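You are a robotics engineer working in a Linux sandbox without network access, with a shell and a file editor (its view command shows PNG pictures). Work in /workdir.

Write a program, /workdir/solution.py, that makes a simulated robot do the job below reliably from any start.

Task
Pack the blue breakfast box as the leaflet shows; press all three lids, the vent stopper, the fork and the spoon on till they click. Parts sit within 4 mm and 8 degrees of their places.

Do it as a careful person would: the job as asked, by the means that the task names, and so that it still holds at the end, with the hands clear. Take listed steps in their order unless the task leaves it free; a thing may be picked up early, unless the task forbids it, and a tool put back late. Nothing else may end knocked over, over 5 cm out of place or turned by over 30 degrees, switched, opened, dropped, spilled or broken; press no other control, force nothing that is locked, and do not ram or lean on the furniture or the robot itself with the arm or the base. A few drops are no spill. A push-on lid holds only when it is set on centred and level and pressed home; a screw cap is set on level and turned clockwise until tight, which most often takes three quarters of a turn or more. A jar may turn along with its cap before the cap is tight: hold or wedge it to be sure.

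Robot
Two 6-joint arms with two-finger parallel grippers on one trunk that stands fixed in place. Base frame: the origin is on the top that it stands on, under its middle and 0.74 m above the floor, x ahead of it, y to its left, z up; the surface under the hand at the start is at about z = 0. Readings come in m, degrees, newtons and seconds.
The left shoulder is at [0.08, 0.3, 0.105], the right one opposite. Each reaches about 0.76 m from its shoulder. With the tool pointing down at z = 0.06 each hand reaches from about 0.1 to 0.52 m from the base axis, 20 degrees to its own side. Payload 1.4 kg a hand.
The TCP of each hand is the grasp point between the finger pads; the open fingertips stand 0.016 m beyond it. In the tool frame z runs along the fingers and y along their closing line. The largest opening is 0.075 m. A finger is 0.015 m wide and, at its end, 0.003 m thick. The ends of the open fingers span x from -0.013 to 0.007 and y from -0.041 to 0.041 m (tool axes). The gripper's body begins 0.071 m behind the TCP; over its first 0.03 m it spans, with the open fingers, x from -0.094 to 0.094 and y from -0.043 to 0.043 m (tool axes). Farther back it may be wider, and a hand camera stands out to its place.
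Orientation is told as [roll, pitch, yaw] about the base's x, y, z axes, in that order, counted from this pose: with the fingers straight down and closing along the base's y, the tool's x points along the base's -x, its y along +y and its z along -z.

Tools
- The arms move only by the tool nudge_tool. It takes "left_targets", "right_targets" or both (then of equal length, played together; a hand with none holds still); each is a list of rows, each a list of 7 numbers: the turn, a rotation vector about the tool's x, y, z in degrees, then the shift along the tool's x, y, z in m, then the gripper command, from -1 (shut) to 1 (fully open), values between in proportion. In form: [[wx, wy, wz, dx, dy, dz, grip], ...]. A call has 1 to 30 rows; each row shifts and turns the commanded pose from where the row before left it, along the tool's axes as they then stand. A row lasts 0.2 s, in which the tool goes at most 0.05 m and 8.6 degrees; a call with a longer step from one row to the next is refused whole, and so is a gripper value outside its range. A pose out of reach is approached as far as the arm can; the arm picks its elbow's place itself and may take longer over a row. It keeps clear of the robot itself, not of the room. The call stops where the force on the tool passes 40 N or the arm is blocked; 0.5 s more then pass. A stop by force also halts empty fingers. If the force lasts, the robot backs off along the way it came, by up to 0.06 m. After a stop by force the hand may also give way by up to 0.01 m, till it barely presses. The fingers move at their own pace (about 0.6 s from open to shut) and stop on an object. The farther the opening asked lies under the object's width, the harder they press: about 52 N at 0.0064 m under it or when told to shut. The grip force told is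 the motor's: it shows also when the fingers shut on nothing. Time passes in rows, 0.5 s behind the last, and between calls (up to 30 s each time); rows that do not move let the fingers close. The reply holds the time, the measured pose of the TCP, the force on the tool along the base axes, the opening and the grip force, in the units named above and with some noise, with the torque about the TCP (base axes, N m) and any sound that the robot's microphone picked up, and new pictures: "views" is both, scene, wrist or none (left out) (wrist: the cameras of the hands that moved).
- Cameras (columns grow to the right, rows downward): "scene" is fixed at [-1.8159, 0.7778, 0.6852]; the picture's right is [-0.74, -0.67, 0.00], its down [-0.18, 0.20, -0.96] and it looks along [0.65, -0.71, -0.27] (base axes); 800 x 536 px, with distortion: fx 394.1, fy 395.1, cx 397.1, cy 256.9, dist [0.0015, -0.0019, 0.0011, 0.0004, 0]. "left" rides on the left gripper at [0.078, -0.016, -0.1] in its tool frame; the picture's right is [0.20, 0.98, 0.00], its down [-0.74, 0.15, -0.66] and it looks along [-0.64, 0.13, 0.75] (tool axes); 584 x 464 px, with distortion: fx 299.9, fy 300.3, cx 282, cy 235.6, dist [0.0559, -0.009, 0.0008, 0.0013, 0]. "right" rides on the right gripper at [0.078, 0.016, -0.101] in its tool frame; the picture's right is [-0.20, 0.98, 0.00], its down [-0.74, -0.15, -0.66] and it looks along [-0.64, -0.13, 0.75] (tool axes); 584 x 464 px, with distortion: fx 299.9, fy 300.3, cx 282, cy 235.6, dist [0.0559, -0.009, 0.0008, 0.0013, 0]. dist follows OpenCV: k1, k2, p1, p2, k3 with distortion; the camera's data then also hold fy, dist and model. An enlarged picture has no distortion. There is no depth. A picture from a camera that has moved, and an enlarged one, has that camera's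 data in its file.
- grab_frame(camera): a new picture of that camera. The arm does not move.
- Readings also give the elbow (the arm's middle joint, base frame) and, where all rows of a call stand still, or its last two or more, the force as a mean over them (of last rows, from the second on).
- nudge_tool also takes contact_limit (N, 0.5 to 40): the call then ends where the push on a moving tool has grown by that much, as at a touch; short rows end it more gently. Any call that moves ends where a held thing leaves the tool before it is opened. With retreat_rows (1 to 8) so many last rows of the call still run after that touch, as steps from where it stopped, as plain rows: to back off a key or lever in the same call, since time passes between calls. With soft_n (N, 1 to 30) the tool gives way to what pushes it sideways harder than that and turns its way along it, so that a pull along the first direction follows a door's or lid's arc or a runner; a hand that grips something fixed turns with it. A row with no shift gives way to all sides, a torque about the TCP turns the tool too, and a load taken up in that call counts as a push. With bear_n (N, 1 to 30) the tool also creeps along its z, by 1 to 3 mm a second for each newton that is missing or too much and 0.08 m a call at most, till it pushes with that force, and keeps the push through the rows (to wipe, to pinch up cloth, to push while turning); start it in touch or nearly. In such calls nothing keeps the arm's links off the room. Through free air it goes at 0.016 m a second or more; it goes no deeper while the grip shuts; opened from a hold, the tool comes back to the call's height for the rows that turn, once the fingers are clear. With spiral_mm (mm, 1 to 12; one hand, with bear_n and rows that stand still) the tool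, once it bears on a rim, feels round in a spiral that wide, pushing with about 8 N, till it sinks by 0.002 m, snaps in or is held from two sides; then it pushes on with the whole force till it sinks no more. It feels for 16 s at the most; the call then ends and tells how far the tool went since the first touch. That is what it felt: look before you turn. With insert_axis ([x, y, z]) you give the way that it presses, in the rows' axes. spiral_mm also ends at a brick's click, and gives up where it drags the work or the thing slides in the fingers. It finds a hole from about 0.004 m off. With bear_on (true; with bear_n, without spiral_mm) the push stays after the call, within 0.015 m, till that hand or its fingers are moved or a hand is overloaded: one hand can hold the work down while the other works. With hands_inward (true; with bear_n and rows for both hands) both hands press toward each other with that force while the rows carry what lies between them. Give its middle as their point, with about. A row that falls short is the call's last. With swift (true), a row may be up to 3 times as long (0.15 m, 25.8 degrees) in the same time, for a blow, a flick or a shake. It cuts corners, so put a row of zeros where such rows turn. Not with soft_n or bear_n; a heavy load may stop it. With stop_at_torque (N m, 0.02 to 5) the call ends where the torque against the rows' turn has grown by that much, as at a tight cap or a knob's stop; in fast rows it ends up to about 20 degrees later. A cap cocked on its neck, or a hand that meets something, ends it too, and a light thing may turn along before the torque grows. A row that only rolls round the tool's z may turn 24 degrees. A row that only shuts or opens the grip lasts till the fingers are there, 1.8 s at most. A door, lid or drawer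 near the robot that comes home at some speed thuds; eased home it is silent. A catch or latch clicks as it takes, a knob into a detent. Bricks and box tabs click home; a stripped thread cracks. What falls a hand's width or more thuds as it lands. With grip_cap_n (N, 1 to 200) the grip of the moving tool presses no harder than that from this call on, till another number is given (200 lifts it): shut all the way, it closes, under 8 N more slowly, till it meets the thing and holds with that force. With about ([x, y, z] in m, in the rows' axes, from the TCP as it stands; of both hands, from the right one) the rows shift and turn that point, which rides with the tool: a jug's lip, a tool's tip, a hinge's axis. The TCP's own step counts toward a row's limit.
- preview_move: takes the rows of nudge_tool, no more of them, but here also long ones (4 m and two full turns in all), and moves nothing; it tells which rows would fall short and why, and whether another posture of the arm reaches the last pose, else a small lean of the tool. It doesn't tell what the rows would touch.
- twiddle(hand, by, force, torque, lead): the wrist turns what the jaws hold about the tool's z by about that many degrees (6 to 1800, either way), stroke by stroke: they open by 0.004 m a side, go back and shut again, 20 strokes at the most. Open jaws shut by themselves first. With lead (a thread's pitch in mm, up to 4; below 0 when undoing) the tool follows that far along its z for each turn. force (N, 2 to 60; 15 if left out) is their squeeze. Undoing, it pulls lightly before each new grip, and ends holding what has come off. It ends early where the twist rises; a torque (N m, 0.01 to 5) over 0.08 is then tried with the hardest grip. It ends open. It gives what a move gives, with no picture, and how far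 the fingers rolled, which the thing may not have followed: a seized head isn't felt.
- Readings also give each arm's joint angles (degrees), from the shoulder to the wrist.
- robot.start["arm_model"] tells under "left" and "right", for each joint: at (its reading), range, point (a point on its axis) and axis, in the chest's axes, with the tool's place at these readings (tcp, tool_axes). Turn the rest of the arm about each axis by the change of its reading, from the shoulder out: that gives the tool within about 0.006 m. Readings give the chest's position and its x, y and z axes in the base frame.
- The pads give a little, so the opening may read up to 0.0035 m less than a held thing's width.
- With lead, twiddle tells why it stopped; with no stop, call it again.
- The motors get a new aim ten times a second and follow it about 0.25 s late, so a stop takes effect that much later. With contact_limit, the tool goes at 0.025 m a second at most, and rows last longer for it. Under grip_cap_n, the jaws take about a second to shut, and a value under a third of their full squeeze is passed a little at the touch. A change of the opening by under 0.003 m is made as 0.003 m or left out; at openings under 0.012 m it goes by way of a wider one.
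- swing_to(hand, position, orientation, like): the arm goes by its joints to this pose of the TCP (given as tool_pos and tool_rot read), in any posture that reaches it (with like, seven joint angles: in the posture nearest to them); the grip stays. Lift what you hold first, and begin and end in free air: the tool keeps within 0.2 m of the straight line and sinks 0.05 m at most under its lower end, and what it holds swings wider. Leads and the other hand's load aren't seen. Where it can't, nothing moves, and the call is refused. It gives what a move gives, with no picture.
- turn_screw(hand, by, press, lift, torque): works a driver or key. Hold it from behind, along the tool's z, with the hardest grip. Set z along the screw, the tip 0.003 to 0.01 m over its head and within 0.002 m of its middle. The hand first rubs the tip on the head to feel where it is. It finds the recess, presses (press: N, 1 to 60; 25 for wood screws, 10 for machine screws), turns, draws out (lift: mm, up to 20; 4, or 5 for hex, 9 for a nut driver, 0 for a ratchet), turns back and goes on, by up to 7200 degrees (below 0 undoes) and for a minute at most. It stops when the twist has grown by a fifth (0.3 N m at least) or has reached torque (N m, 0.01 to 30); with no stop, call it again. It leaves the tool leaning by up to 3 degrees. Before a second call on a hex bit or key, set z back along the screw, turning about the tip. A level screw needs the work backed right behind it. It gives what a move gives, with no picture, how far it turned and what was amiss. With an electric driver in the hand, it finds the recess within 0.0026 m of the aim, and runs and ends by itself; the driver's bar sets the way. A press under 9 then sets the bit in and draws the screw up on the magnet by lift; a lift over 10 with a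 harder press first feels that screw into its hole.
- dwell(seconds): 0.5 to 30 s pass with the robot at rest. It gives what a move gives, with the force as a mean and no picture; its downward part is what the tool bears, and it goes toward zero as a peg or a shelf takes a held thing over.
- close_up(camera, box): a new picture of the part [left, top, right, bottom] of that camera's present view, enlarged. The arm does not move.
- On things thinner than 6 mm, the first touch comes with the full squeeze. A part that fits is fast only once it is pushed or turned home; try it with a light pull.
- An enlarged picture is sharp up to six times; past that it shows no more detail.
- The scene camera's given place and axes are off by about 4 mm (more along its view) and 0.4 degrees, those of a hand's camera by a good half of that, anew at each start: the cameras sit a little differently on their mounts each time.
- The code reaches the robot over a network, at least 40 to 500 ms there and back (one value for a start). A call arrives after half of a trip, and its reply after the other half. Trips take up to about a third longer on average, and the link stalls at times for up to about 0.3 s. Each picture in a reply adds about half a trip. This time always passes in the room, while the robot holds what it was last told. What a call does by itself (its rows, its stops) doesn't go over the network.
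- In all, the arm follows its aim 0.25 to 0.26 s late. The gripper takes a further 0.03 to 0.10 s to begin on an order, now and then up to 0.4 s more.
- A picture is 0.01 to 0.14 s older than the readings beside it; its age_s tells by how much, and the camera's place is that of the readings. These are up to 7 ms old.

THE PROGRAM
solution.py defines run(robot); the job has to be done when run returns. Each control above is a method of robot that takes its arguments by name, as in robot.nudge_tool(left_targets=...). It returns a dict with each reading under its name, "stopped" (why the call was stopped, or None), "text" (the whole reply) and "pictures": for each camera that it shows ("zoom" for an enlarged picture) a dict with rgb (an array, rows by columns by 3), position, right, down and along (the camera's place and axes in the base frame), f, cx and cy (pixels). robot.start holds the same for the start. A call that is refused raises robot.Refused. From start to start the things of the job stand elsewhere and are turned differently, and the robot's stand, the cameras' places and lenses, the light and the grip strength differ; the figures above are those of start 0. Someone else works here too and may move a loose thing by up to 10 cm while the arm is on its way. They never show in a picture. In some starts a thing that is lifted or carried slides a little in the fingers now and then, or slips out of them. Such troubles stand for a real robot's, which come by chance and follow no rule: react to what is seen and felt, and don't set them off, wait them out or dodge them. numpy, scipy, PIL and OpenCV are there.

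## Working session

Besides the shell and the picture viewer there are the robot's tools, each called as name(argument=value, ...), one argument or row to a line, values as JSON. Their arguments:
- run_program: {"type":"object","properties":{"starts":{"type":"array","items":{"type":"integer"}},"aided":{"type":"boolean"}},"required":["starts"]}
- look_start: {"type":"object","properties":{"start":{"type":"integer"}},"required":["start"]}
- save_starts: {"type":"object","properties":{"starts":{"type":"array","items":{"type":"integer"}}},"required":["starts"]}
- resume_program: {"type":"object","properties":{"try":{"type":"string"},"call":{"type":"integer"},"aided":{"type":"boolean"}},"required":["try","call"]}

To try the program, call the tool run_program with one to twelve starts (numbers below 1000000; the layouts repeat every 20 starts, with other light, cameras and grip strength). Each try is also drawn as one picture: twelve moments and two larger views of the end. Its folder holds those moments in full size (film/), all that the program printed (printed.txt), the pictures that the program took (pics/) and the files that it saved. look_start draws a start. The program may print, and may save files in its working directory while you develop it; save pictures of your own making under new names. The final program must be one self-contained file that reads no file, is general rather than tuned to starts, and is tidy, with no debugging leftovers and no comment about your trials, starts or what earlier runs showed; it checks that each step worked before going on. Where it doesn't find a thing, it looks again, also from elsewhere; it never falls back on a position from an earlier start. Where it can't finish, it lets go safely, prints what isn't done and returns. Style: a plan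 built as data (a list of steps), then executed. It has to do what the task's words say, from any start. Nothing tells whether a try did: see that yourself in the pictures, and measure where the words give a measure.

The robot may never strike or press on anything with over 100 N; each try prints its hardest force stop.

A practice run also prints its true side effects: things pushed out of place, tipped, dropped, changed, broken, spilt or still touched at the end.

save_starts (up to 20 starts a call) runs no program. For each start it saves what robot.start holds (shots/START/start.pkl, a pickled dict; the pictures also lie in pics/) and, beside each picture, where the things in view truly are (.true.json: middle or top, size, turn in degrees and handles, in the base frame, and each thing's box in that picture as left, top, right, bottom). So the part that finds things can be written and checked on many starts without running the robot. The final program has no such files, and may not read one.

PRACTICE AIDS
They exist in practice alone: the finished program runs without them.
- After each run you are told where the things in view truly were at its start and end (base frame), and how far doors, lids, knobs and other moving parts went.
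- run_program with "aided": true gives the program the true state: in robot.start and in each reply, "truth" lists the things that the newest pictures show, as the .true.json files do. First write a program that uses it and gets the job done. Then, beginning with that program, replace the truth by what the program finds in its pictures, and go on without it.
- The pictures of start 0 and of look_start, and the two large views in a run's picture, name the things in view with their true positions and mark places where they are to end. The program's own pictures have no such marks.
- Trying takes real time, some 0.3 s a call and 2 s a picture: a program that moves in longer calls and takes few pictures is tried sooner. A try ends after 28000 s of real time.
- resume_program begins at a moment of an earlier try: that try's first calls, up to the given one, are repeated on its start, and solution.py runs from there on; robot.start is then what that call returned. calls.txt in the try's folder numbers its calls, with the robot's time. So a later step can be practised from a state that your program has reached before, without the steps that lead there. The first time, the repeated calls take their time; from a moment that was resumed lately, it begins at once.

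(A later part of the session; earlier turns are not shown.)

View /workdir/v/m.png

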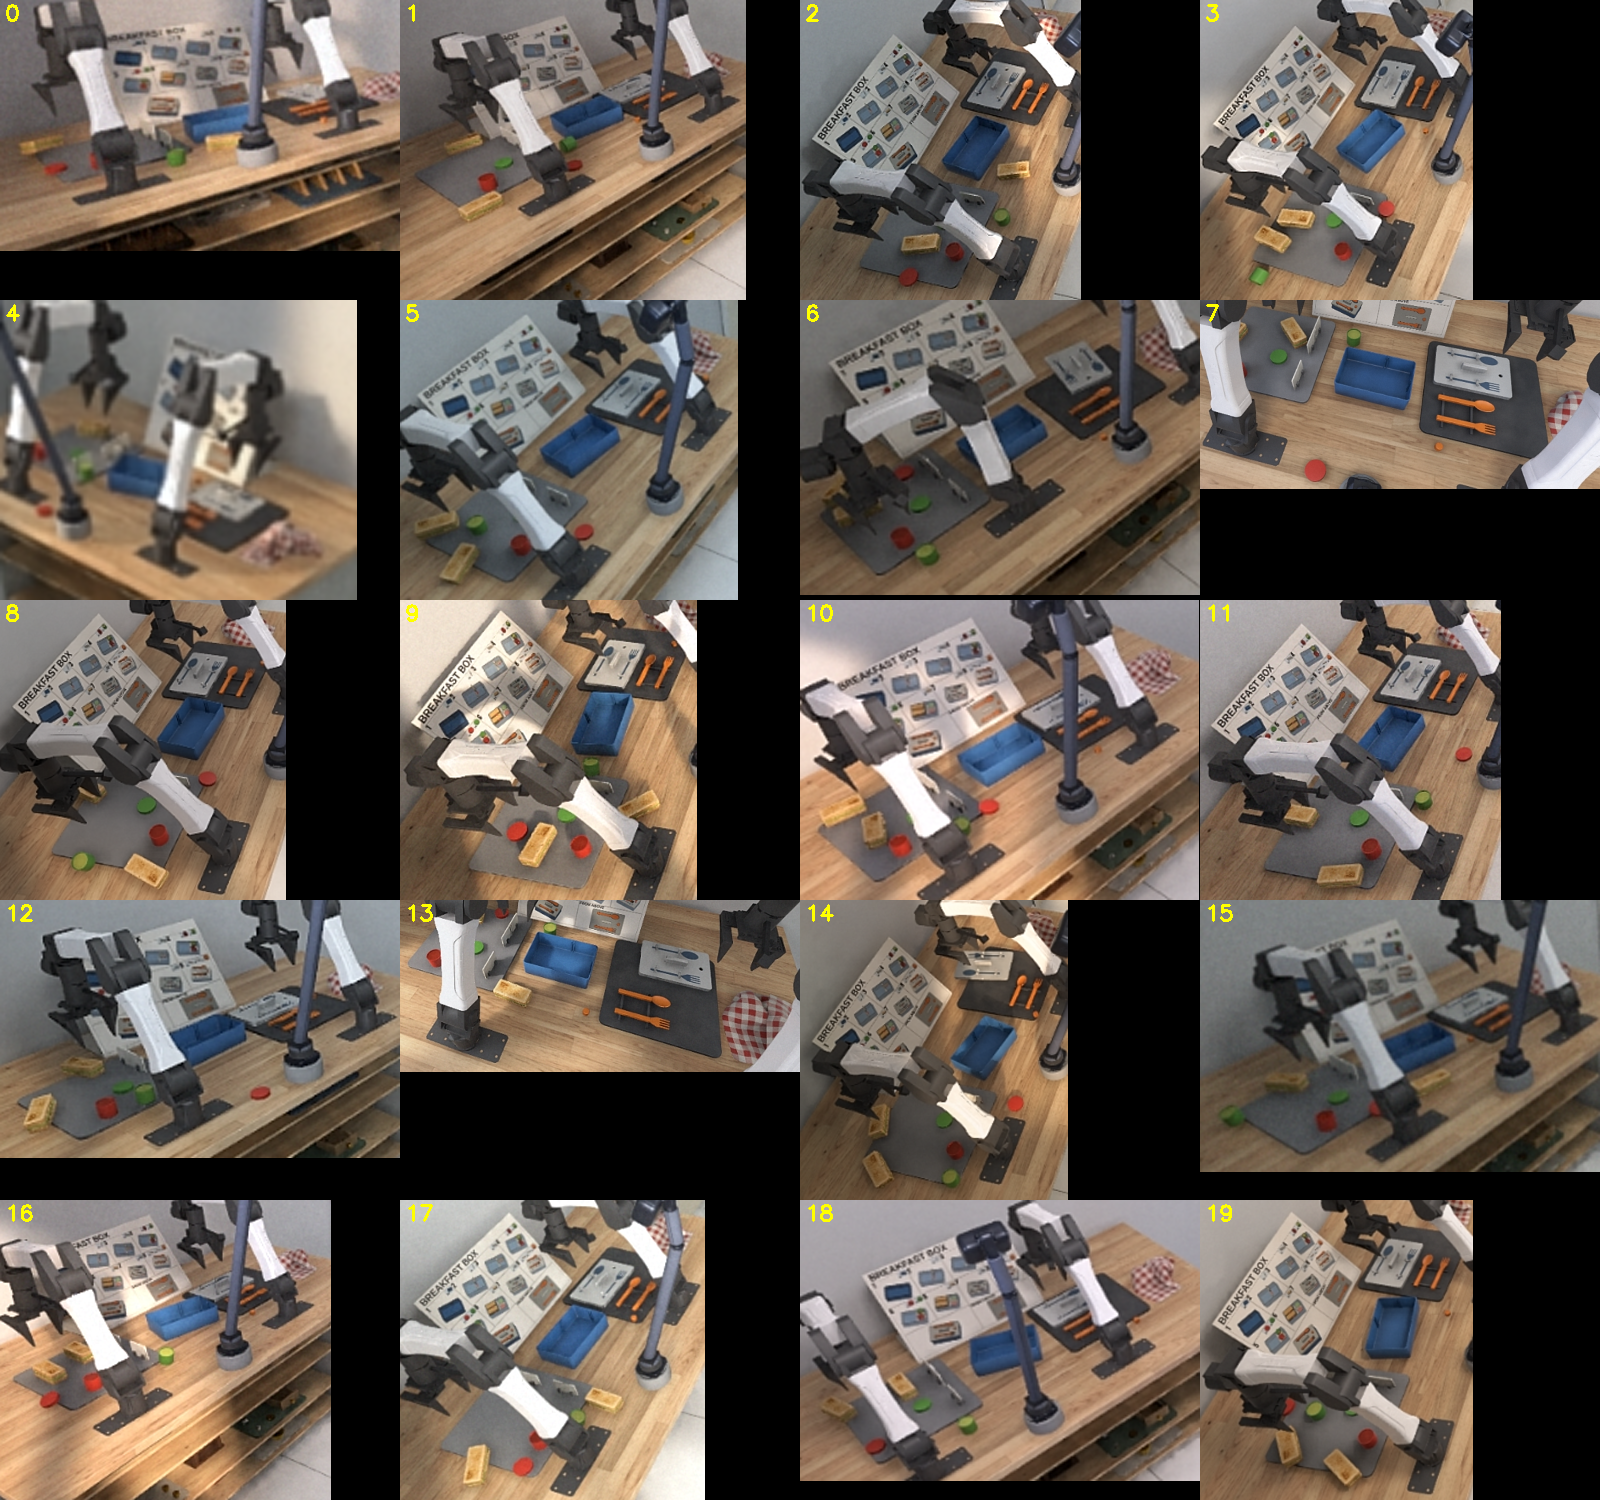

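View /workdir/shots/7/pics/000_scene.png

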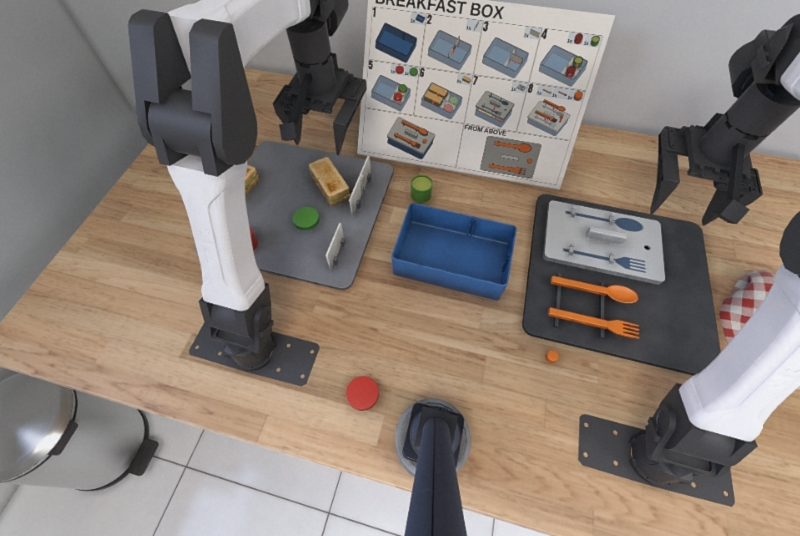

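```bash
cd /workdir; cat > solution.py <<'E'
import cv2
def run(robot):
    def cu(n,b,cam='scene'):
        r=robot.close_up(camera=cam,box=b)
        p=r['pictures']['zoom']
        print(n,{k:(v.shape if k=='rgb' else v) for k,v in p.items()})
        cv2.imwrite(n+'.png',p['rgb'][:,:,::-1])
    cu('l0',[350,0,620,190])
    cu('l1',[360,0,490,90])
    cu('l2',[480,0,615,95])
    cu('l3',[360,60,490,165])
    cu('l4',[470,70,600,190])
    cu('box',[385,195,525,305])
    cu('lid',[535,190,675,290])
    cu('cut',[530,265,660,370])
    cu('div',[280,150,400,280])
    print(robot.start.get('truth'))
E
```

```text
(no output)
```

run_program(
  starts=[7],
  aided=true,
)

```text
start 7: the program ran to its end; ended at 2 s after 9 calls; force stops 0; side effects: none; picture: runs/003_start7/film.png
truly, at the start (base frame, m): blue breakfast box middle [0.305, 0.029, 0.028], turned -91.0 degrees; long divider middle [0.404, 0.228, 0.033], turned -90.0 degrees; short divider middle [0.259, 0.23, 0.033], turned 0.0 degrees; green dip pot middle [0.436, 0.117, 0.018], turned 69.0 degrees; red dip pot middle [0.234, 0.395, 0.028], turned -90.0 degrees; toasted sandwich middle [0.404, 0.295, 0.026], turned -135.0 degrees; toasted sandwich middle [0.344, 0.469, 0.026], turned -10.0 degrees; green pot lid middle [0.314, 0.31, 0.015], turned -90.0 degrees; red pot lid middle [0.039, 0.113, 0.005], turned -37.0 degrees; box lid middle [0.404, -0.225, 0.026], turned -90.0 degrees; orange vent stopper middle [0.165, -0.153, 0.009], turned 146.0 degrees; orange fork middle [0.234, -0.209, 0.023], turned -90.0 degrees; orange spoon middle [0.294, -0.208, 0.023], turned -90.0 degrees; grey packing board middle [0.344, 0.335, 0.013], turned -90.0 degrees; black packing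 board middle [0.344, -0.255, 0.009], turned -90.0 degrees; napkin middle [0.326, -0.52, 0.024], its own corners [[0.333, -0.535, 0.001], [0.389, -0.601, 0.005], [0.402, -0.529, 0.031], [0.207, -0.433, 0.003]], 23% lying open
truly, at the end (base frame, m): blue breakfast box middle [0.305, 0.029, 0.028], turned -91.0 degrees; long divider middle [0.404, 0.228, 0.033], turned -90.0 degrees; short divider middle [0.259, 0.23, 0.033], turned 0.0 degrees; green dip pot middle [0.436, 0.117, 0.018], turned 69.0 degrees; red dip pot middle [0.234, 0.395, 0.028], turned -90.0 degrees; toasted sandwich middle [0.404, 0.295, 0.026], turned -135.0 degrees; toasted sandwich middle [0.344, 0.469, 0.026], turned -10.0 degrees; green pot lid middle [0.314, 0.31, 0.015], turned -90.0 degrees; red pot lid middle [0.039, 0.113, 0.005], turned -37.0 degrees; box lid middle [0.404, -0.225, 0.026], turned -90.0 degrees; orange vent stopper middle [0.165, -0.153, 0.009], turned 146.0 degrees; orange fork middle [0.234, -0.209, 0.023], turned -90.0 degrees; orange spoon middle [0.294, -0.208, 0.023], turned -90.0 degrees; grey packing board middle [0.344, 0.335, 0.013], turned -90.0 degrees; black packing board middle [0.344, -0.255, 0.009], turned -90.0 degrees; napkin middle [0.326, -0.52, 0.024], its own corners [[0.333, -0.535, 0.001], [0.389, -0.601, 0.005], [0.402, -0.529, 0.031], [0.207, -0.433, 0.003]], 23% lying open
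 (538, 800, 3)}
[{'name': 'blue breakfast box', 'centre': [0.305, 0.029, 0.028], 'size': [0.192, 0.124, 0.056], 'yaw': -91.0, 'tilt': 0, 'foot_top_z': [0.0, 0.056]}, {'name': 'long divider', 'centre': [0.404, 0.228, 0.033], 'size': [0.007, 0.116, 0.046], 'yaw': -90.0, 'tilt': 0, 'foot_top_z': [0.01, 0.056]}, {'name': 'short divider', 'centre': [0.259, 0.23, 0.033], 'size': [0.07, 0.003, 0.046], 'yaw': 0.0, 'tilt': 0, 'foot_top_z': [0.01, 0.056]}, {'name': 'green dip pot', 'centre': [0.436, 0.117, 0.018], 'size': [0.042, 0.042, 0.036], 'yaw': 69.0, 'tilt': 0, 'foot_top_z': [0.0, 0.036]}, {'name': 'red dip pot', 'centre': [0.234, 0.395, 0.028], 'size': [0.042, 0.042, 0.036], 'yaw': -90.0, 'tilt': 0, 'foot_top_z': [0.01, 0.046]}, {'name': 'toasted sandwich', 'centre': [0.404, 0.295, 0.026], 'size': [0.098, 0.044, 0.031], 'yaw': -135.0, 'tilt': 0, 'foot_top_z': [0.01, 0.041]}, {'name': 'toasted sandwich', 'centre': [0.344, 0.469, 0.026], 'size': [0.098, 0.044, 0.031], 'yaw': -10.0, 'tilt': 0, 'foot_top_z': [0.01, 0.041]}, {'name': 'green pot lid', 'centre': [0.314, 0.31, 0.015], 'size': [0.048, 0.048, 0.01], 'yaw': -90.0, 'tilt': 0, 'foot_top_z': [0.01, 0.021]}, {'name': 'red pot lid', 'centre': [0.039, 0.113, 0.005], 'size': [0.048, 0.048, 0.01], 'yaw': -37.0, 'tilt': 0, 'foot_top_z': [0.0, 0.011]}, {'name': 'box lid', 'centre': [0.404, -0.225, 0.026], 'size': [0.199, 0.131, 0.031], 'yaw': -90.0, 'tilt': 0, 'foot_top_z': [0.01, 0.041]}, {'name': 'orange vent stopper', 'centre': [0.165, -0.153, 0.009], 'size': [0.018, 0.018, 0.017], 'yaw': 146.0, 'tilt': 0, 'foot_top_z': [0.0, 0.017]}, {'name': 'orange fork', 'centre': [0.234, -0.209, 0.023], 'size': [0.137, 0.024, 0.009], 'yaw': -90.0, 'tilt': 0, 'foot_top_z': [0.018, 0.027]}, {'name': 'orange spoon', 'centre': [0.294, -0.208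, 0.023], 'size': [0.137, 0.031, 0.009], 'yaw': -90.0, 'tilt': 0, 'foot_top_z': [0.018, 0.027]}, {'name': 'grey packing board', 'centre': [0.344, 0.335, 0.013], 'size': [0.3, 0.3, 0.026], 'yaw': -90.0, 'tilt': 0, 'foot_top_z': [0.0, 0.026]}, {'name': 'black packing board', 'centre': [0.344, -0.255, 0.009], 'size': [0.3, 0.3, 0.018], 'yaw': -90.0, 'tilt': 0, 'foot_top_z': [0.0, 0.018]}, {'name': 'napkin', 'centre': [0.326, -0.52, 0.024], 'corners': [[0.217, -0.545, 0.006], [0.367, -0.616, 0.008], [0.412, -0.49, 0.01], [0.207, -0.433, 0.003]], 'top_z': 0.079, 'own_corners': [[0.333, -0.535, 0.001], [0.389, -0.601, 0.005], [0.402, -0.529, 0.031], [0.207, -0.433, 0.003]], 'lies_open': 0.23}]
```

```bash
cd /workdir; ls -R runs/003_start7; cat runs/003_start7/printed.txt | head -5; cat runs/003_start7/calls.txt
```

```text
runs/003_start7:
box.png
calls.txt
cut.png
div.png
film
film.png
l0.png
l1.png
l2.png
l3.png
l4.png
lid.png
pics
printed.txt
solution.py

runs/003_start7/film:
00_0s.png
01_0s.png
02_0s.png
03_0s.png
04_0s.png
05_0s.png
06_2s.png
07_2s.png
08_2s.png
09_2s.png
10_2s.png
11_2s.png

runs/003_start7/pics:
000_left.json
000_left.png
000_right.json
000_right.png
000_scene.json
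000_scene.png
001_zoom.json
001_zoom.png
002_zoom.json
002_zoom.png
003_zoom.json
003_zoom.png
004_zoom.json
004_zoom.png
005_zoom.json
005_zoom.png
006_zoom.json
006_zoom.png
007_zoom.json
007_zoom.png
008_zoom.json
008_zoom.png
009_zoom.json
009_zoom.png
l0 {'position': array([-0.0928,  0.0177,  0.6298]), 'right': array([ 0.2543, -0.9671,  0.    ]), 'down': array([-0.8209, -0.2159, -0.5287]), 'along': array([ 0.5113,  0.1345, -0.8488]), 'f': 1167.6, 'cx': 151.3, 'cy': 726.5, 'age_s': 0.039, 'rgb': (538, 800, 3)}
l1 {'position': array([-0.0928,  0.0177,  0.6298]), 'right': array([ 0.2543, -0.9671,  0.    ]), 'down': array([-0.8209, -0.2159, -0.5287]), 'along': array([ 0.5113,  0.1345, -0.8488]), 'f': 2461.6, 'cx': 233.8, 'cy': 1531.7, 'age_s': 0.053, 'rgb': (538, 800, 3)}
l2 {'position': array([-0.0928,  0.0177,  0.6298]), 'right': array([ 0.2543, -0.9671,  0.    ]), 'down': array([-0.8209, -0.2159, -0.5287]), 'along': array([ 0.5113,  0.1345, -0.8488]), 'f': 2332.2, 'cx': -450.1, 'cy': 1451.1, 'age_s': 0.044, 'rgb': (538, 800, 3)}
l3 {'position': array([-0.0928,  0.0177,  0.6298]), 'right': array([ 0.2543, -0.9671,  0.    ]), 'down': array([-0.8209, -0.2159, -0.5287]), 'along': array([ 0.5113,  0.1345, -0.8488]), 'f': 2113.6, 'cx': 257.3, 'cy': 1007.2, 'age_s': 0.044, 'rgb': (538, 800, 3)}
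l4 {'position': array([-0.0928,  0.0177,  0.6298]), 'right': array([ 0.2543, -0.9671,  0.    ]), 'down': array([-0.8209, -0.2159, -0.5287]), 'along': array([ 0.5113,  0.1345, -0.8488]), 'f': 1850.5, 'cx': -218.3, 'cy': 836.9, 'age_s': 0.035, 'rgb': (538, 800, 3)}
1 0.1 s close_up
2 0.3 s close_up
3 0.5 s close_up
4 0.7 s close_up
5 0.8 s close_up
6 1.0 s close_up
7 1.2 s close_up
8 1.4 s close_up
9 1.6 s close_up
```

View /workdir/runs/003_start7/film.png

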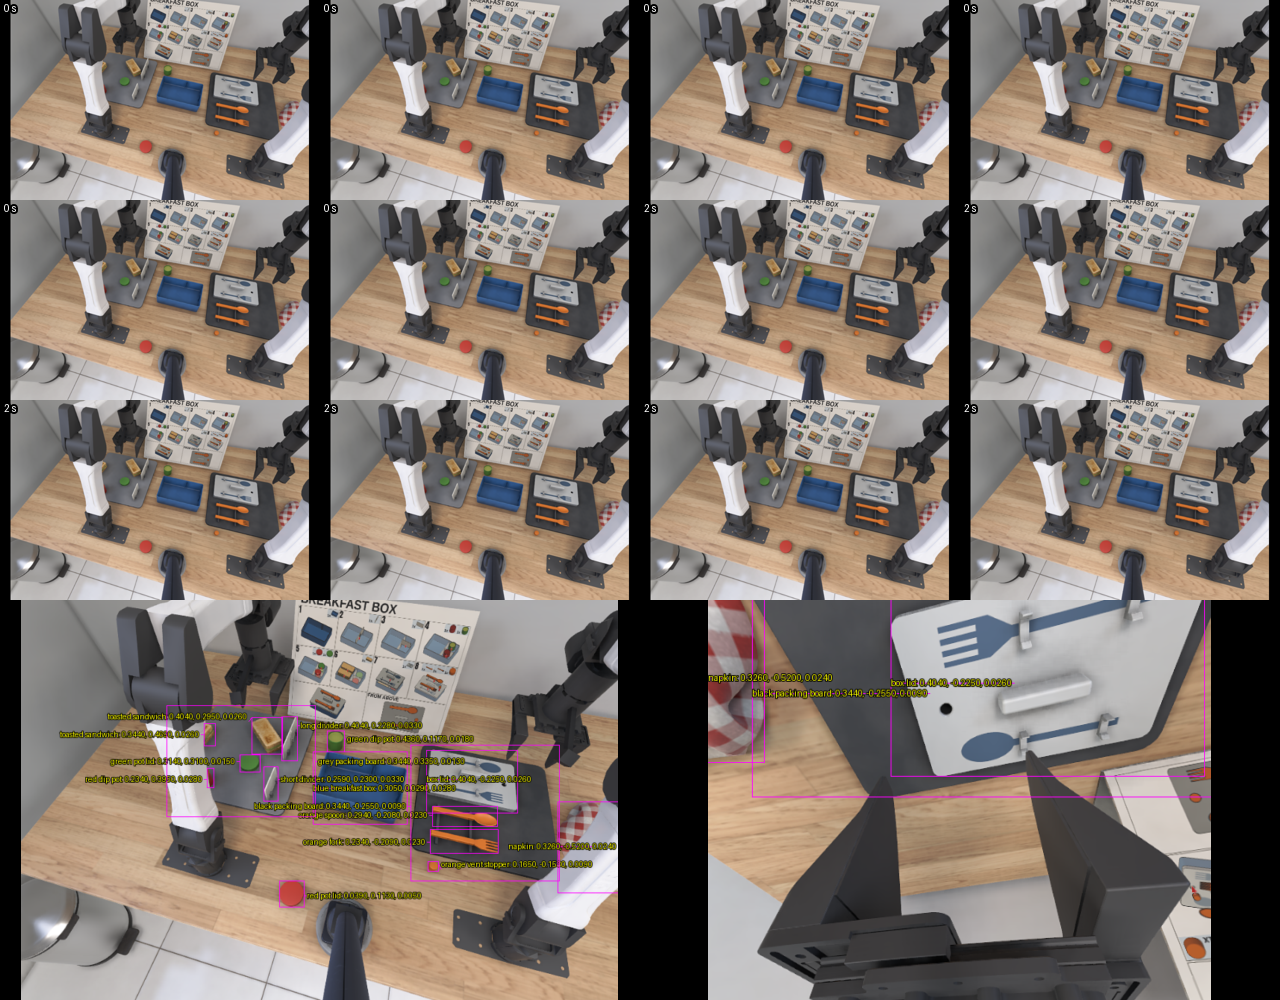

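```bash
cd /workdir; python3 -c "
import cv2,numpy as np
d='runs/003_start7/'
r=lambda n:cv2.imread(d+n+'.png')
cv2.imwrite('v/a.png',np.vstack([np.hstack([r('l1'),r('l2')]),np.hstack([r('l3'),r('l4')])]))
cv2.imwrite('v/b.png',np.vstack([np.hstack([r('box'),r('lid')]),np.hstack([r('cut'),r('div')])]))
"
```

```text
(no output)
```

View /workdir/v/a.png

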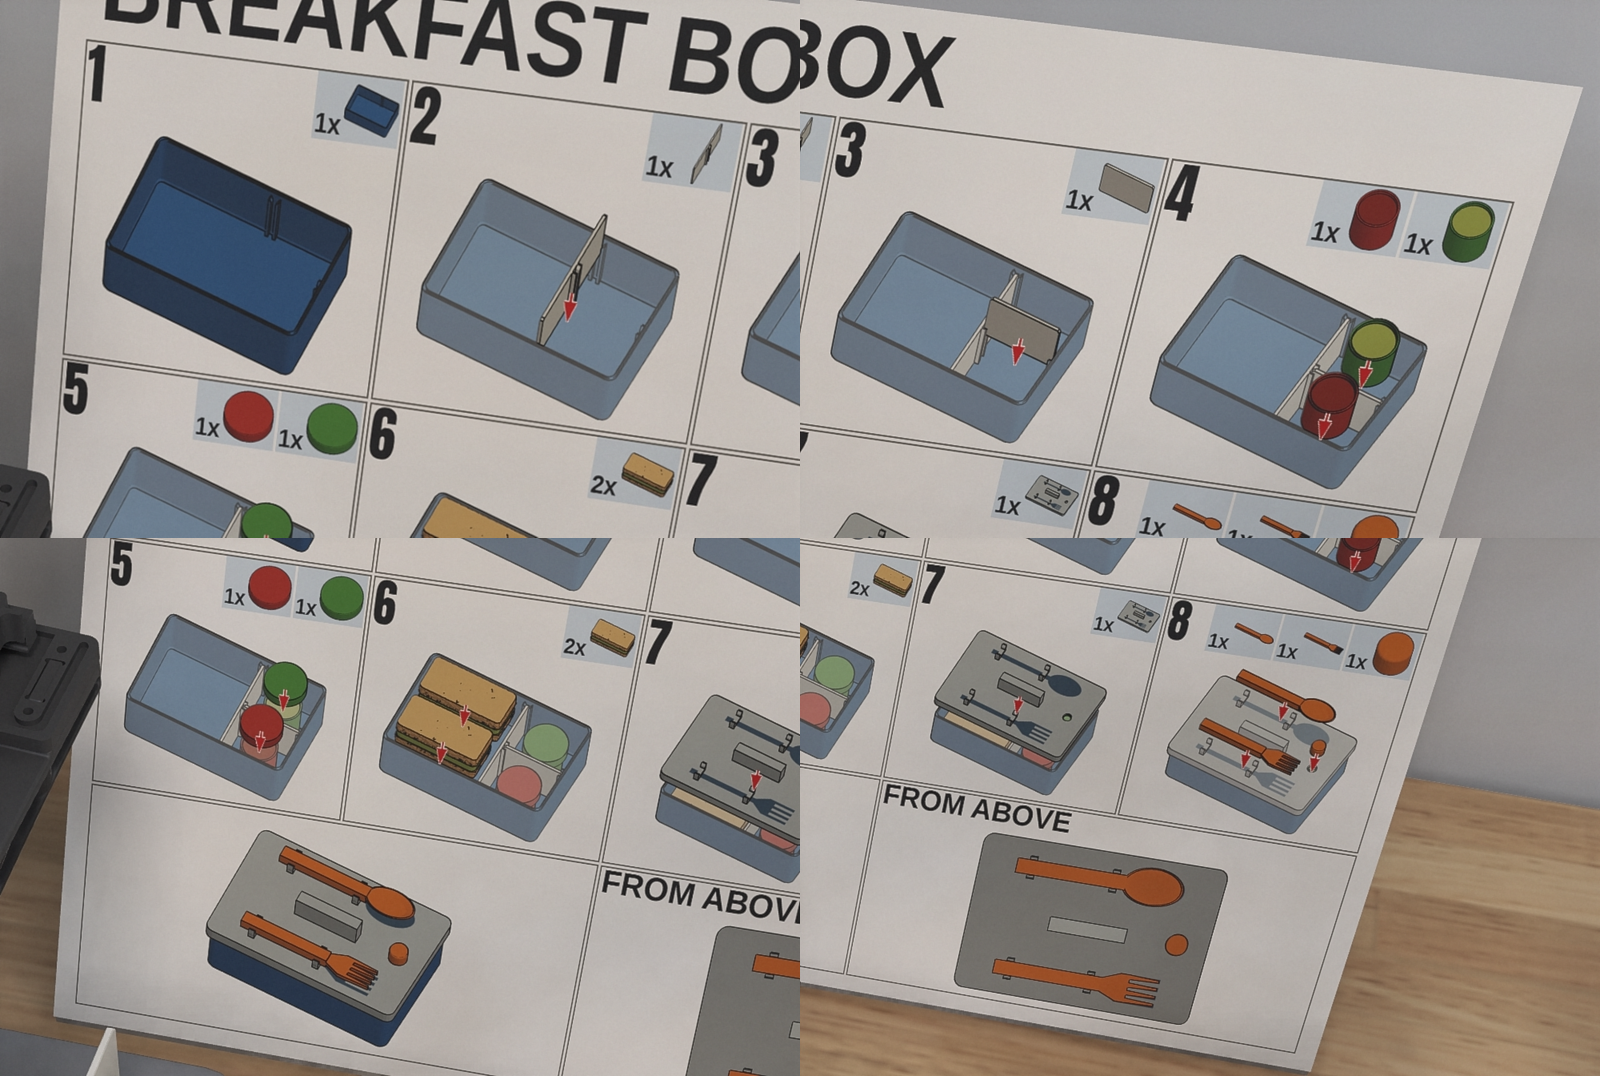

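View /workdir/v/b.png

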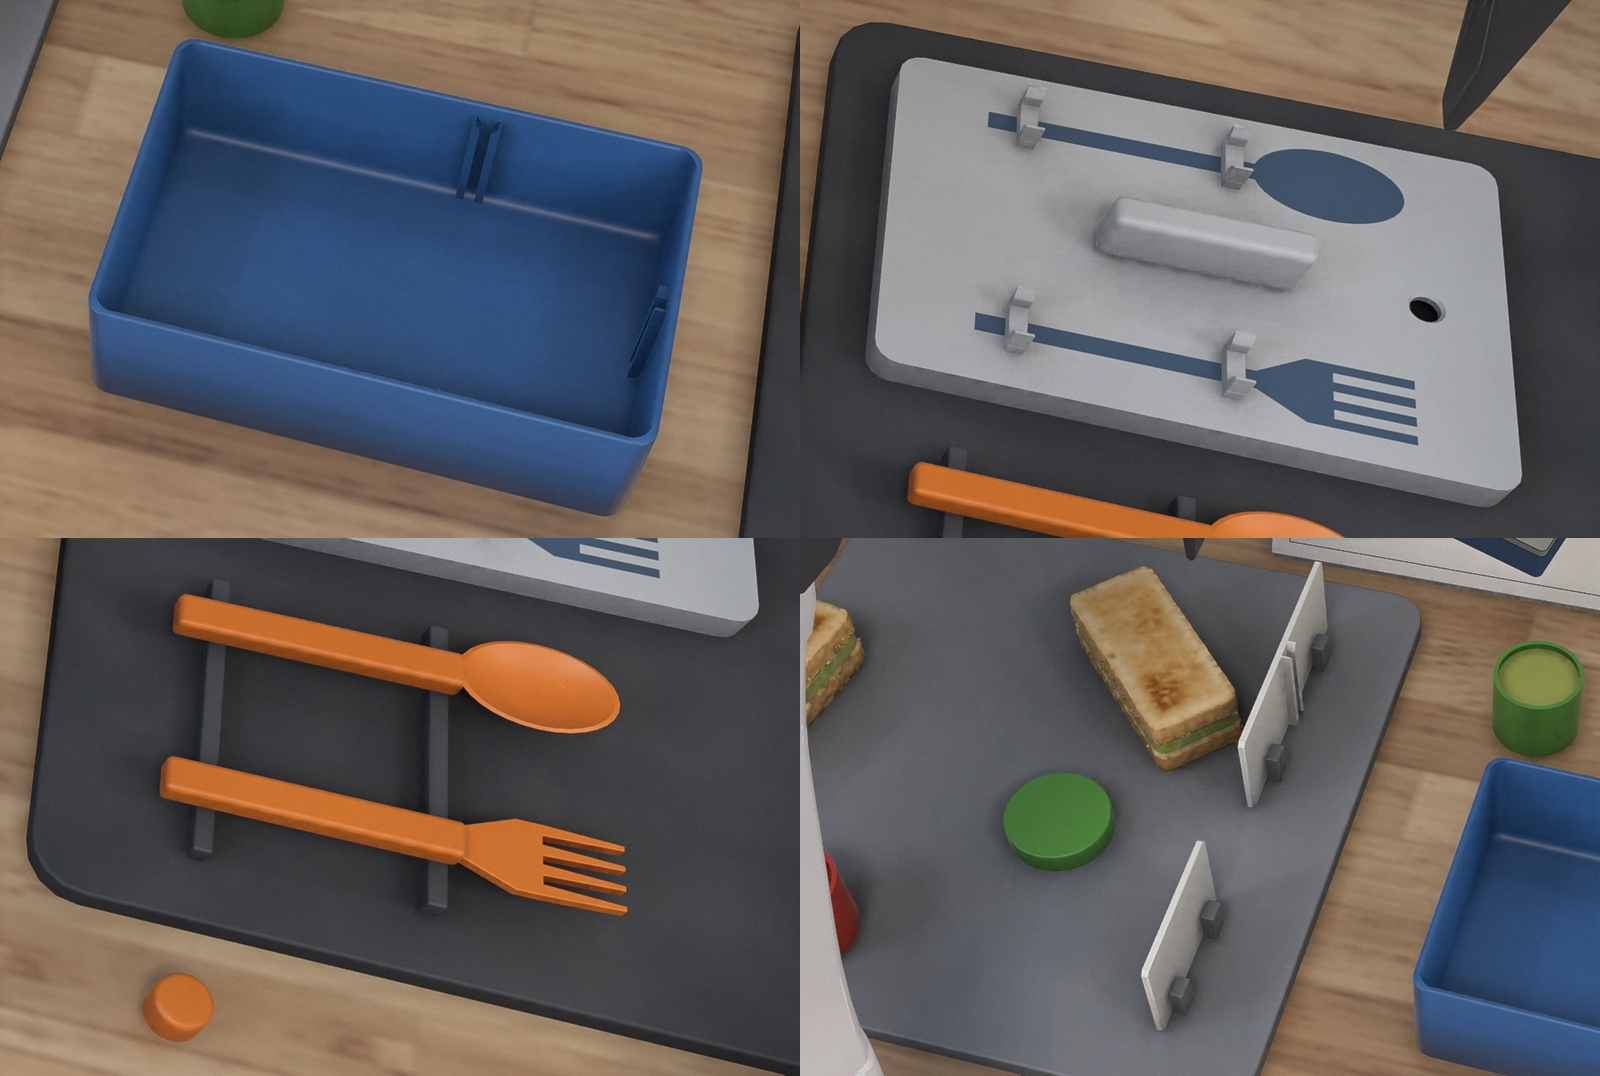

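```bash
mkdir -p /workdir/dev && cd /workdir/dev && cat > kin.py <<'E'
import numpy as np, cv2
from scipy.spatial.transform import Rotation as Rot
R0=np.diag([-1.,1,-1])
def rotv(v): return cv2.Rodrigues(np.asarray(v,float).reshape(3,1))[0]
def logr(R): return Rot.from_matrix(R).as_rotvec()
def pose(R=None,p=None):
    T=np.eye(4)
    if R is not None: T[:3,:3]=R
    if p is not None: T[:3,3]=p
    return T
def inv(T): return pose(T[:3,:3].T,-T[:3,:3].T@T[:3,3])
def rpy(a): return Rot.from_euler('xyz',a,degrees=True).as_matrix()@R0
def to_rpy(R): return Rot.from_matrix(R@R0).as_euler('xyz',degrees=True)
def read_pose(r,h): return pose(rpy(r[h+'_tool_rot']),r[h+'_tool_pos'])
J=[0,1,3,4,5,6]
class Kin:
    def __init__(s,start,h):
        m=start['arm_model'][h]
        s.q0=np.radians(np.array(m['at'])[J]); s.lim=np.radians(np.array(m['range'])[J])
        c=np.array(start['chest position'])
        s.pt=np.array(m['point'])[J]+c; a=np.array(m['axis'])[J]; s.ax=a/np.linalg.norm(a,axis=1)[:,None]
        U,_,V=np.linalg.svd(np.array(m['tool_axes']).T)
        s.T0=pose(U@V,np.array(m['tcp'])+c)
    def fk(s,q,full=False):
        T=np.eye(4);P=[];A=[]
        for i in range(6):
            P.append(T[:3,:3]@s.pt[i]+T[:3,3]);A.append(T[:3,:3]@s.ax[i])
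            R=rotv(s.ax[i]*(q[i]-s.q0[i])); T=T@pose(R,s.pt[i]-R@s.pt[i])
        T=T@s.T0
        return (T,np.array(P),np.array(A)) if full else T
    def ik(s,T,q=None):
        q=s.q0.copy() if q is None else q.copy()
        for it in range(60):
            F,P,A=s.fk(q,True)
            e=np.r_[T[:3,3]-F[:3,3],0.2*logr(T[:3,:3]@F[:3,:3].T)]
            if np.linalg.norm(e)<1e-5: return q,True
            Jm=np.vstack([np.cross(A,F[:3,3]-P).T,0.2*A.T])
            d=np.linalg.solve(Jm.T@Jm+1e-5*np.eye(6),Jm.T@e)
            d*=min(1,0.4/np.abs(d).max())
            q=np.clip(q+d,s.lim[:,0],s.lim[:,1])
        return q,False
def joints(r,h): return np.radians(np.array(r[h+'_joint angles'])[J])
E
python3 - <<'E'
import pickle
from kin import *
np.set_printoptions(precision=4,suppress=True)
for n in (0,6,7):
  st=pickle.load(open(f'../shots/{n}/start.pkl','rb'))
  for h in ('left','right'):
    k=Kin(st,h); T=read_pose(st,h)
    print(n,h,np.degrees(logr(T[:3,:3].T@k.T0[:3,:3])),T[:3,3]-k.T0[:3,3],st[h+'_joint angles'])
    p=st['pictures'][h]; C=pose(np.c_[p['right'],p['down'],p['along']],p['position'])
    print((inv(T)@C)[:3])
k=Kin(st,'left')
print('reach (from j1) by height and tilt')
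for z in (0.02,0.06,0.10,0.14,0.18,0.22):
  out=[]
  for t in (0,10,20,30,45):
    ok=[r for r in np.arange(0.05,0.7,0.01) if k.ik(pose(rpy([0,-t,0]),[0.06+r,0.3,z]))[1]]
    out.append((t,round(ok[0],2),round(ok[-1],2)) if ok else None)
  print(z,[tuple(map(float,o)) if o else None for o in out])
E
```

```text
0 left [-0.0451 -0.02    0.0395] [0.0001 0.     0.0002] [0.2, 24.9, 0.0, 73.1, 82.0, 89.8, 0.4]
[[ 0.2035 -0.7375 -0.6439  0.0781]
 [ 0.979   0.1534  0.1338 -0.0167]
 [ 0.0002 -0.6576  0.7533 -0.1011]]
0 right [ 0.0189  0.0247 -0.0447] [-0.0001 -0.0001  0.0001] [0.2, 24.9, 0.0, 72.8, 81.8, 89.8, 0.3]
[[-0.2006 -0.7383 -0.6439  0.0786]
 [ 0.9797 -0.1505 -0.1327  0.0145]
 [ 0.001  -0.6573  0.7536 -0.1006]]
6 left [-0.0361  0.0222  0.0415] [-0.0002 -0.0002 -0.0002] [-59.0, 1.2, 0.0, 101.8, 76.8, 90.4, -58.8]
[[ 0.2016 -0.7391 -0.6428  0.0784]
 [ 0.9794  0.1506  0.1342 -0.0165]
 [-0.0024 -0.6566  0.7542 -0.1012]]
6 right [ 0.0109 -0.0114 -0.0344] [-0.0002 -0.0002 -0.0002] [0.3, 24.8, 0.0, 72.9, 82.3, 89.8, 0.2]
[[-0.2034 -0.7383 -0.6431  0.0797]
 [ 0.9791 -0.1541 -0.1327  0.0167]
 [-0.0011 -0.6566  0.7542 -0.1008]]
7 left [-0.043  -0.0395  0.0053] [0.     0.     0.0001] [0.2, 24.9, 0.0, 72.4, 82.9, 89.9, 0.4]
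[[ 0.2022 -0.7373 -0.6445  0.078 ]
 [ 0.9793  0.1522  0.1331 -0.017 ]
 [-0.0002 -0.6581  0.7529 -0.1011]]
7 right [-0.043  -0.0508 -0.0112] [0.0001 0.     0.    ] [0.2, 24.8, 0.0, 72.9, 82.4, 89.9, 0.4]
[[-0.2032 -0.7373 -0.6443  0.0798]
 [ 0.9791 -0.1537 -0.133   0.0149]
 [-0.001  -0.6578  0.7531 -0.1008]]
reach (from j1) by height and tilt
0.02 [(0.0, 0.05, 0.46), (10.0, 0.05, 0.5), (20.0, 0.05, 0.55), (30.0, 0.06, 0.59), (45.0, 0.13, 0.66)]
0.06 [(0.0, 0.05, 0.44), (10.0, 0.05, 0.49), (20.0, 0.05, 0.53), (30.0, 0.05, 0.58), (45.0, 0.1, 0.65)]
0.1 [(0.0, 0.05, 0.41), (10.0, 0.05, 0.47), (20.0, 0.05, 0.52), (30.0, 0.05, 0.56), (45.0, 0.07, 0.63)]
0.14 [(0.0, 0.09, 0.36), (10.0, 0.07, 0.44), (20.0, 0.06, 0.49), (30.0, 0.05, 0.54), (45.0, 0.05, 0.61)]
0.18 [(0.0, 0.22, 0.23), (10.0, 0.12, 0.38), (20.0, 0.09, 0.46), (30.0, 0.07, 0.51), (45.0, 0.05, 0.59)]
0.22 [None, None, (20.0, 0.14, 0.41), (30.0, 0.1, 0.48), (45.0, 0.06, 0.56)]
```

```bash
cd /workdir && cat dev/kin.py > solution.py && cat >> solution.py <<'E'
import os,sys,time
def run(robot):
    np.set_printoptions(precision=4,suppress=True,linewidth=200)
    print(os.getcwd(),os.path.exists('/workdir/dev/kin.py'),os.cpu_count(),[a for a in dir(robot) if a[0]!='_'])
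    T0=read_pose(robot.start,'left')
    def go(rows,tag,**k):
        r=robot.nudge_tool(left_targets=rows,**k)
        D=inv(T0)@read_pose(r,'left')
        print(tag,r['t'],'d',np.round(D[:3,3]*1000,1),np.round(np.degrees(logr(D[:3,:3])),1),'F',r['left_ft_force'],r['left_torque'],r['left_joint angles'],r['stopped'])
        return r
    Z=[0,0,0,0,0,0,1]
    for i in range(3): r=go([Z],'zero')
    print(r['text']); print(r.keys())
    for ax in range(3):
        for sg in (1,-1,-1,1):
            for i in range(6):
                row=list(Z);row[3+ax]=0.001*sg
                go([row],f'ax{ax} {sg}')
    for ax in range(3):
        for sg in (1,-1,-1,1):
            for i in range(3):
                row=list(Z);row[ax]=1*sg
                go([row],f'rot{ax} {sg}')
    for ax in range(3):
        for sg in (1,-1):
            row=list(Z);row[3+ax]=0.02*sg
            go([row,row],f'big{ax} {sg}')
            go([Z],'zero')
            go([Z]*5,'zero5')
    r=robot.preview_move(left_targets=[[0,0,0,-0.2,0,0,1]]); print(r)
E
```

```text
(no output)
```

run_program(
  starts=[7],
)

```text
start 7: the program ran to its end; ended at 114 s after 130 calls; force stops 0; side effects: none; picture: runs/004_start7/film.png
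truly, at the start (base frame, m): blue breakfast box middle [0.305, 0.029, 0.028], turned -91.0 degrees; long divider middle [0.404, 0.228, 0.033], turned -90.0 degrees; short divider middle [0.259, 0.23, 0.033], turned 0.0 degrees; green dip pot middle [0.436, 0.117, 0.018], turned 69.0 degrees; red dip pot middle [0.234, 0.395, 0.028], turned -90.0 degrees; toasted sandwich middle [0.404, 0.295, 0.026], turned -135.0 degrees; toasted sandwich middle [0.344, 0.469, 0.026], turned -10.0 degrees; green pot lid middle [0.314, 0.31, 0.015], turned -90.0 degrees; red pot lid middle [0.039, 0.113, 0.005], turned -37.0 degrees; box lid middle [0.404, -0.225, 0.026], turned -90.0 degrees; orange vent stopper middle [0.165, -0.153, 0.009], turned 146.0 degrees; orange fork middle [0.234, -0.209, 0.023], turned -90.0 degrees; orange spoon middle [0.294, -0.208, 0.023], turned -90.0 degrees; grey packing board middle [0.344, 0.335, 0.013], turned -90.0 degrees; black packing board middle [0.344, -0.255, 0.009], turned -90.0 degrees; napkin middle [0.326, -0.52, 0.024], its own corners [[0.333, -0.535, 0.001], [0.389, -0.601, 0.005], [0.402, -0.529, 0.031], [0.207, -0.433, 0.003]], 23% lying open
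truly, at the end (base frame, m): blue breakfast box middle [0.305, 0.029, 0.028], turned -91.0 degrees; long divider middle [0.404, 0.228, 0.033], turned -90.0 degrees; short divider middle [0.259, 0.23, 0.033], turned 0.0 degrees; green dip pot middle [0.436, 0.117, 0.018], turned 69.0 degrees; red dip pot middle [0.234, 0.395, 0.028], turned -90.0 degrees; toasted sandwich middle [0.404, 0.295, 0.026], turned -135.0 degrees; toasted sandwich middle [0.344, 0.469, 0.026], turned -10.0 degrees; green pot lid middle [0.314, 0.31, 0.015], turned -90.0 degrees; red pot lid middle [0.039, 0.113, 0.005], turned -37.0 degrees; box lid middle [0.404, -0.225, 0.026], turned -90.0 degrees; orange vent stopper middle [0.165, -0.153, 0.009], turned 146.0 degrees; orange fork middle [0.234, -0.209, 0.023], turned -90.0 degrees; orange spoon middle [0.294, -0.208, 0.023], turned -90.0 degrees; grey packing board middle [0.344, 0.335, 0.013], turned -90.0 degrees; black packing board middle [0.344, -0.255, 0.009], turned -90.0 degrees; napkin middle [0.326, -0.52, 0.024], its own corners [[0.333, -0.535, 0.001], [0.389, -0.601, 0.005], [0.402, -0.529, 0.031], [0.207, -0.433, 0.003]], 23% lying open
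-0.  -0.2] F [-6.5, -0.9, -2.9] [0.0, -0.03, 0.04] [0.4, 24.5, 0.0, 73.1, 82.5, 89.9, 0.8] None
zero 97.9 d [ 0.9 -1.4  0.1] [ 0.  -0.2 -0.2] F [-3.1, -0.5, -0.4] [-0.02, -0.02, 0.03] [0.4, 24.5, 0.0, 73.0, 82.5, 89.9, 0.8] None
zero5 99.5 d [ 0.9 -1.4  0.1] [ 0.  -0.2 -0.2] F [-3.1, 0.0, -0.6] [-0.01, -0.02, -0.01] [0.4, 24.6, 0.0, 72.9, 82.5, 89.9, 0.8] None
big1 1 100.5 d [ 0.2 37.8 -0.3] [-0.1 -0.3 -0.3] F [2.9, 0.6, 1.7] [0.0, 0.0, 0.03] [-5.5, 25.1, 0.0, 72.1, 82.8, 90.0, -5.0] None
zero 101.4 d [ 0.2 37.9 -0.1] [-0.1 -0.3 -0.3] F [-0.3, -0.4, 0.5] [0.01, -0.01, 0.01] [-5.5, 25.1, 0.0, 72.1, 82.8, 90.0, -5.0] None
zero5 103.0 d [ 0.2 37.9 -0.1] [-0.1 -0.2 -0.3] F [0.4, 0.1, -0.8] [0.0, -0.01, 0.0] [-5.5, 25.1, 0.0, 72.1, 82.8, 90.0, -5.0] None
big1 -1 104.0 d [-0.3 -1.1 -0.2] [-0.  -0.1  0.1] F [-3.3, 0.3, -3.2] [0.02, -0.04, -0.03] [0.4, 25.0, 0.0, 72.2, 82.9, 89.9, 0.5] None
zero 104.8 d [-0.4 -1.  -0.4] [-0.  -0.1  0.1] F [-0.8, -0.3, -1.1] [0.01, -0.02, -0.03] [0.4, 25.0, 0.0, 72.2, 82.9, 89.9, 0.5] None
zero5 106.5 d [-0.5 -1.  -0.4] [-0.  -0.1  0.1] F [-0.9, 0.0, -1.2] [0.0, -0.01, -0.01] [0.4, 25.0, 0.0, 72.2, 82.9, 89.9, 0.5] None
big2 1 107.5 d [ 0.7  0.1 38.4] [0. 0. 0.] F [4.4, -0.1, 1.4] [-0.02, 0.03, 0.04] [0.2, 24.5, 0.0, 81.8, 74.0, 89.9, 0.4] None
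zero 108.3 d [ 0.8 -0.  38.6] [ 0.   0.1 -0. ] F [2.7, 0.5, 0.9] [0.0, 0.02, -0.01] [0.2, 24.5, 0.0, 81.8, 74.0, 89.9, 0.4] None
zero5 110.0 d [ 0.9 -0.  38.6] [ 0.   0.1 -0. ] F [3.4, -0.8, 1.7] [0.04, 0.01, -0.02] [0.2, 24.5, 0.0, 81.8, 74.0, 89.9, 0.4] None
big2 -1 111.0 d [-0.4 -0.8 -0.6] [-0.  -0.2  0. ] F [-3.5, 0.2, -1.6] [0.02, -0.05, -0.01] [0.3, 24.9, 0.0, 72.2, 82.9, 89.9, 0.5] None
zero 111.9 d [-0.8 -0.8 -0.9] [-0.  -0.3  0. ] F [-2.6, 0.6, -0.5] [0.03, 0.01, -0.02] [0.3, 24.9, 0.0, 72.1, 82.9, 89.9, 0.5] None
zero5 113.5 d [-0.8 -0.8 -0.9] [-0.  -0.3  0. ] F [-1.7, -0.5, -1.7] [0.02, -0.02, -0.01] [0.3, 24.9, 0.0, 72.1, 82.9, 89.9, 0.5] None
{'stopped': None, 'text': 'left hand would fall short: row 1 (row 1: joint 4 at its end (1 is at the shoulder); short by 0.161 m and 0.0 degrees; no clear posture reaches the last pose from here; it does with the tool turned by [0.0, -30.0, 0.0] degrees about the base axes)', 'left hand would fall short': 'row 1 (row 1: joint 4 at its end (1 is at the shoulder); short by 0.161 m and 0.0 degrees; no clear posture reaches the last pose from here; it does with the tool turned by [0.0, -30.0, 0.0] degrees about the base axes)', 'pictures': {}}
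```

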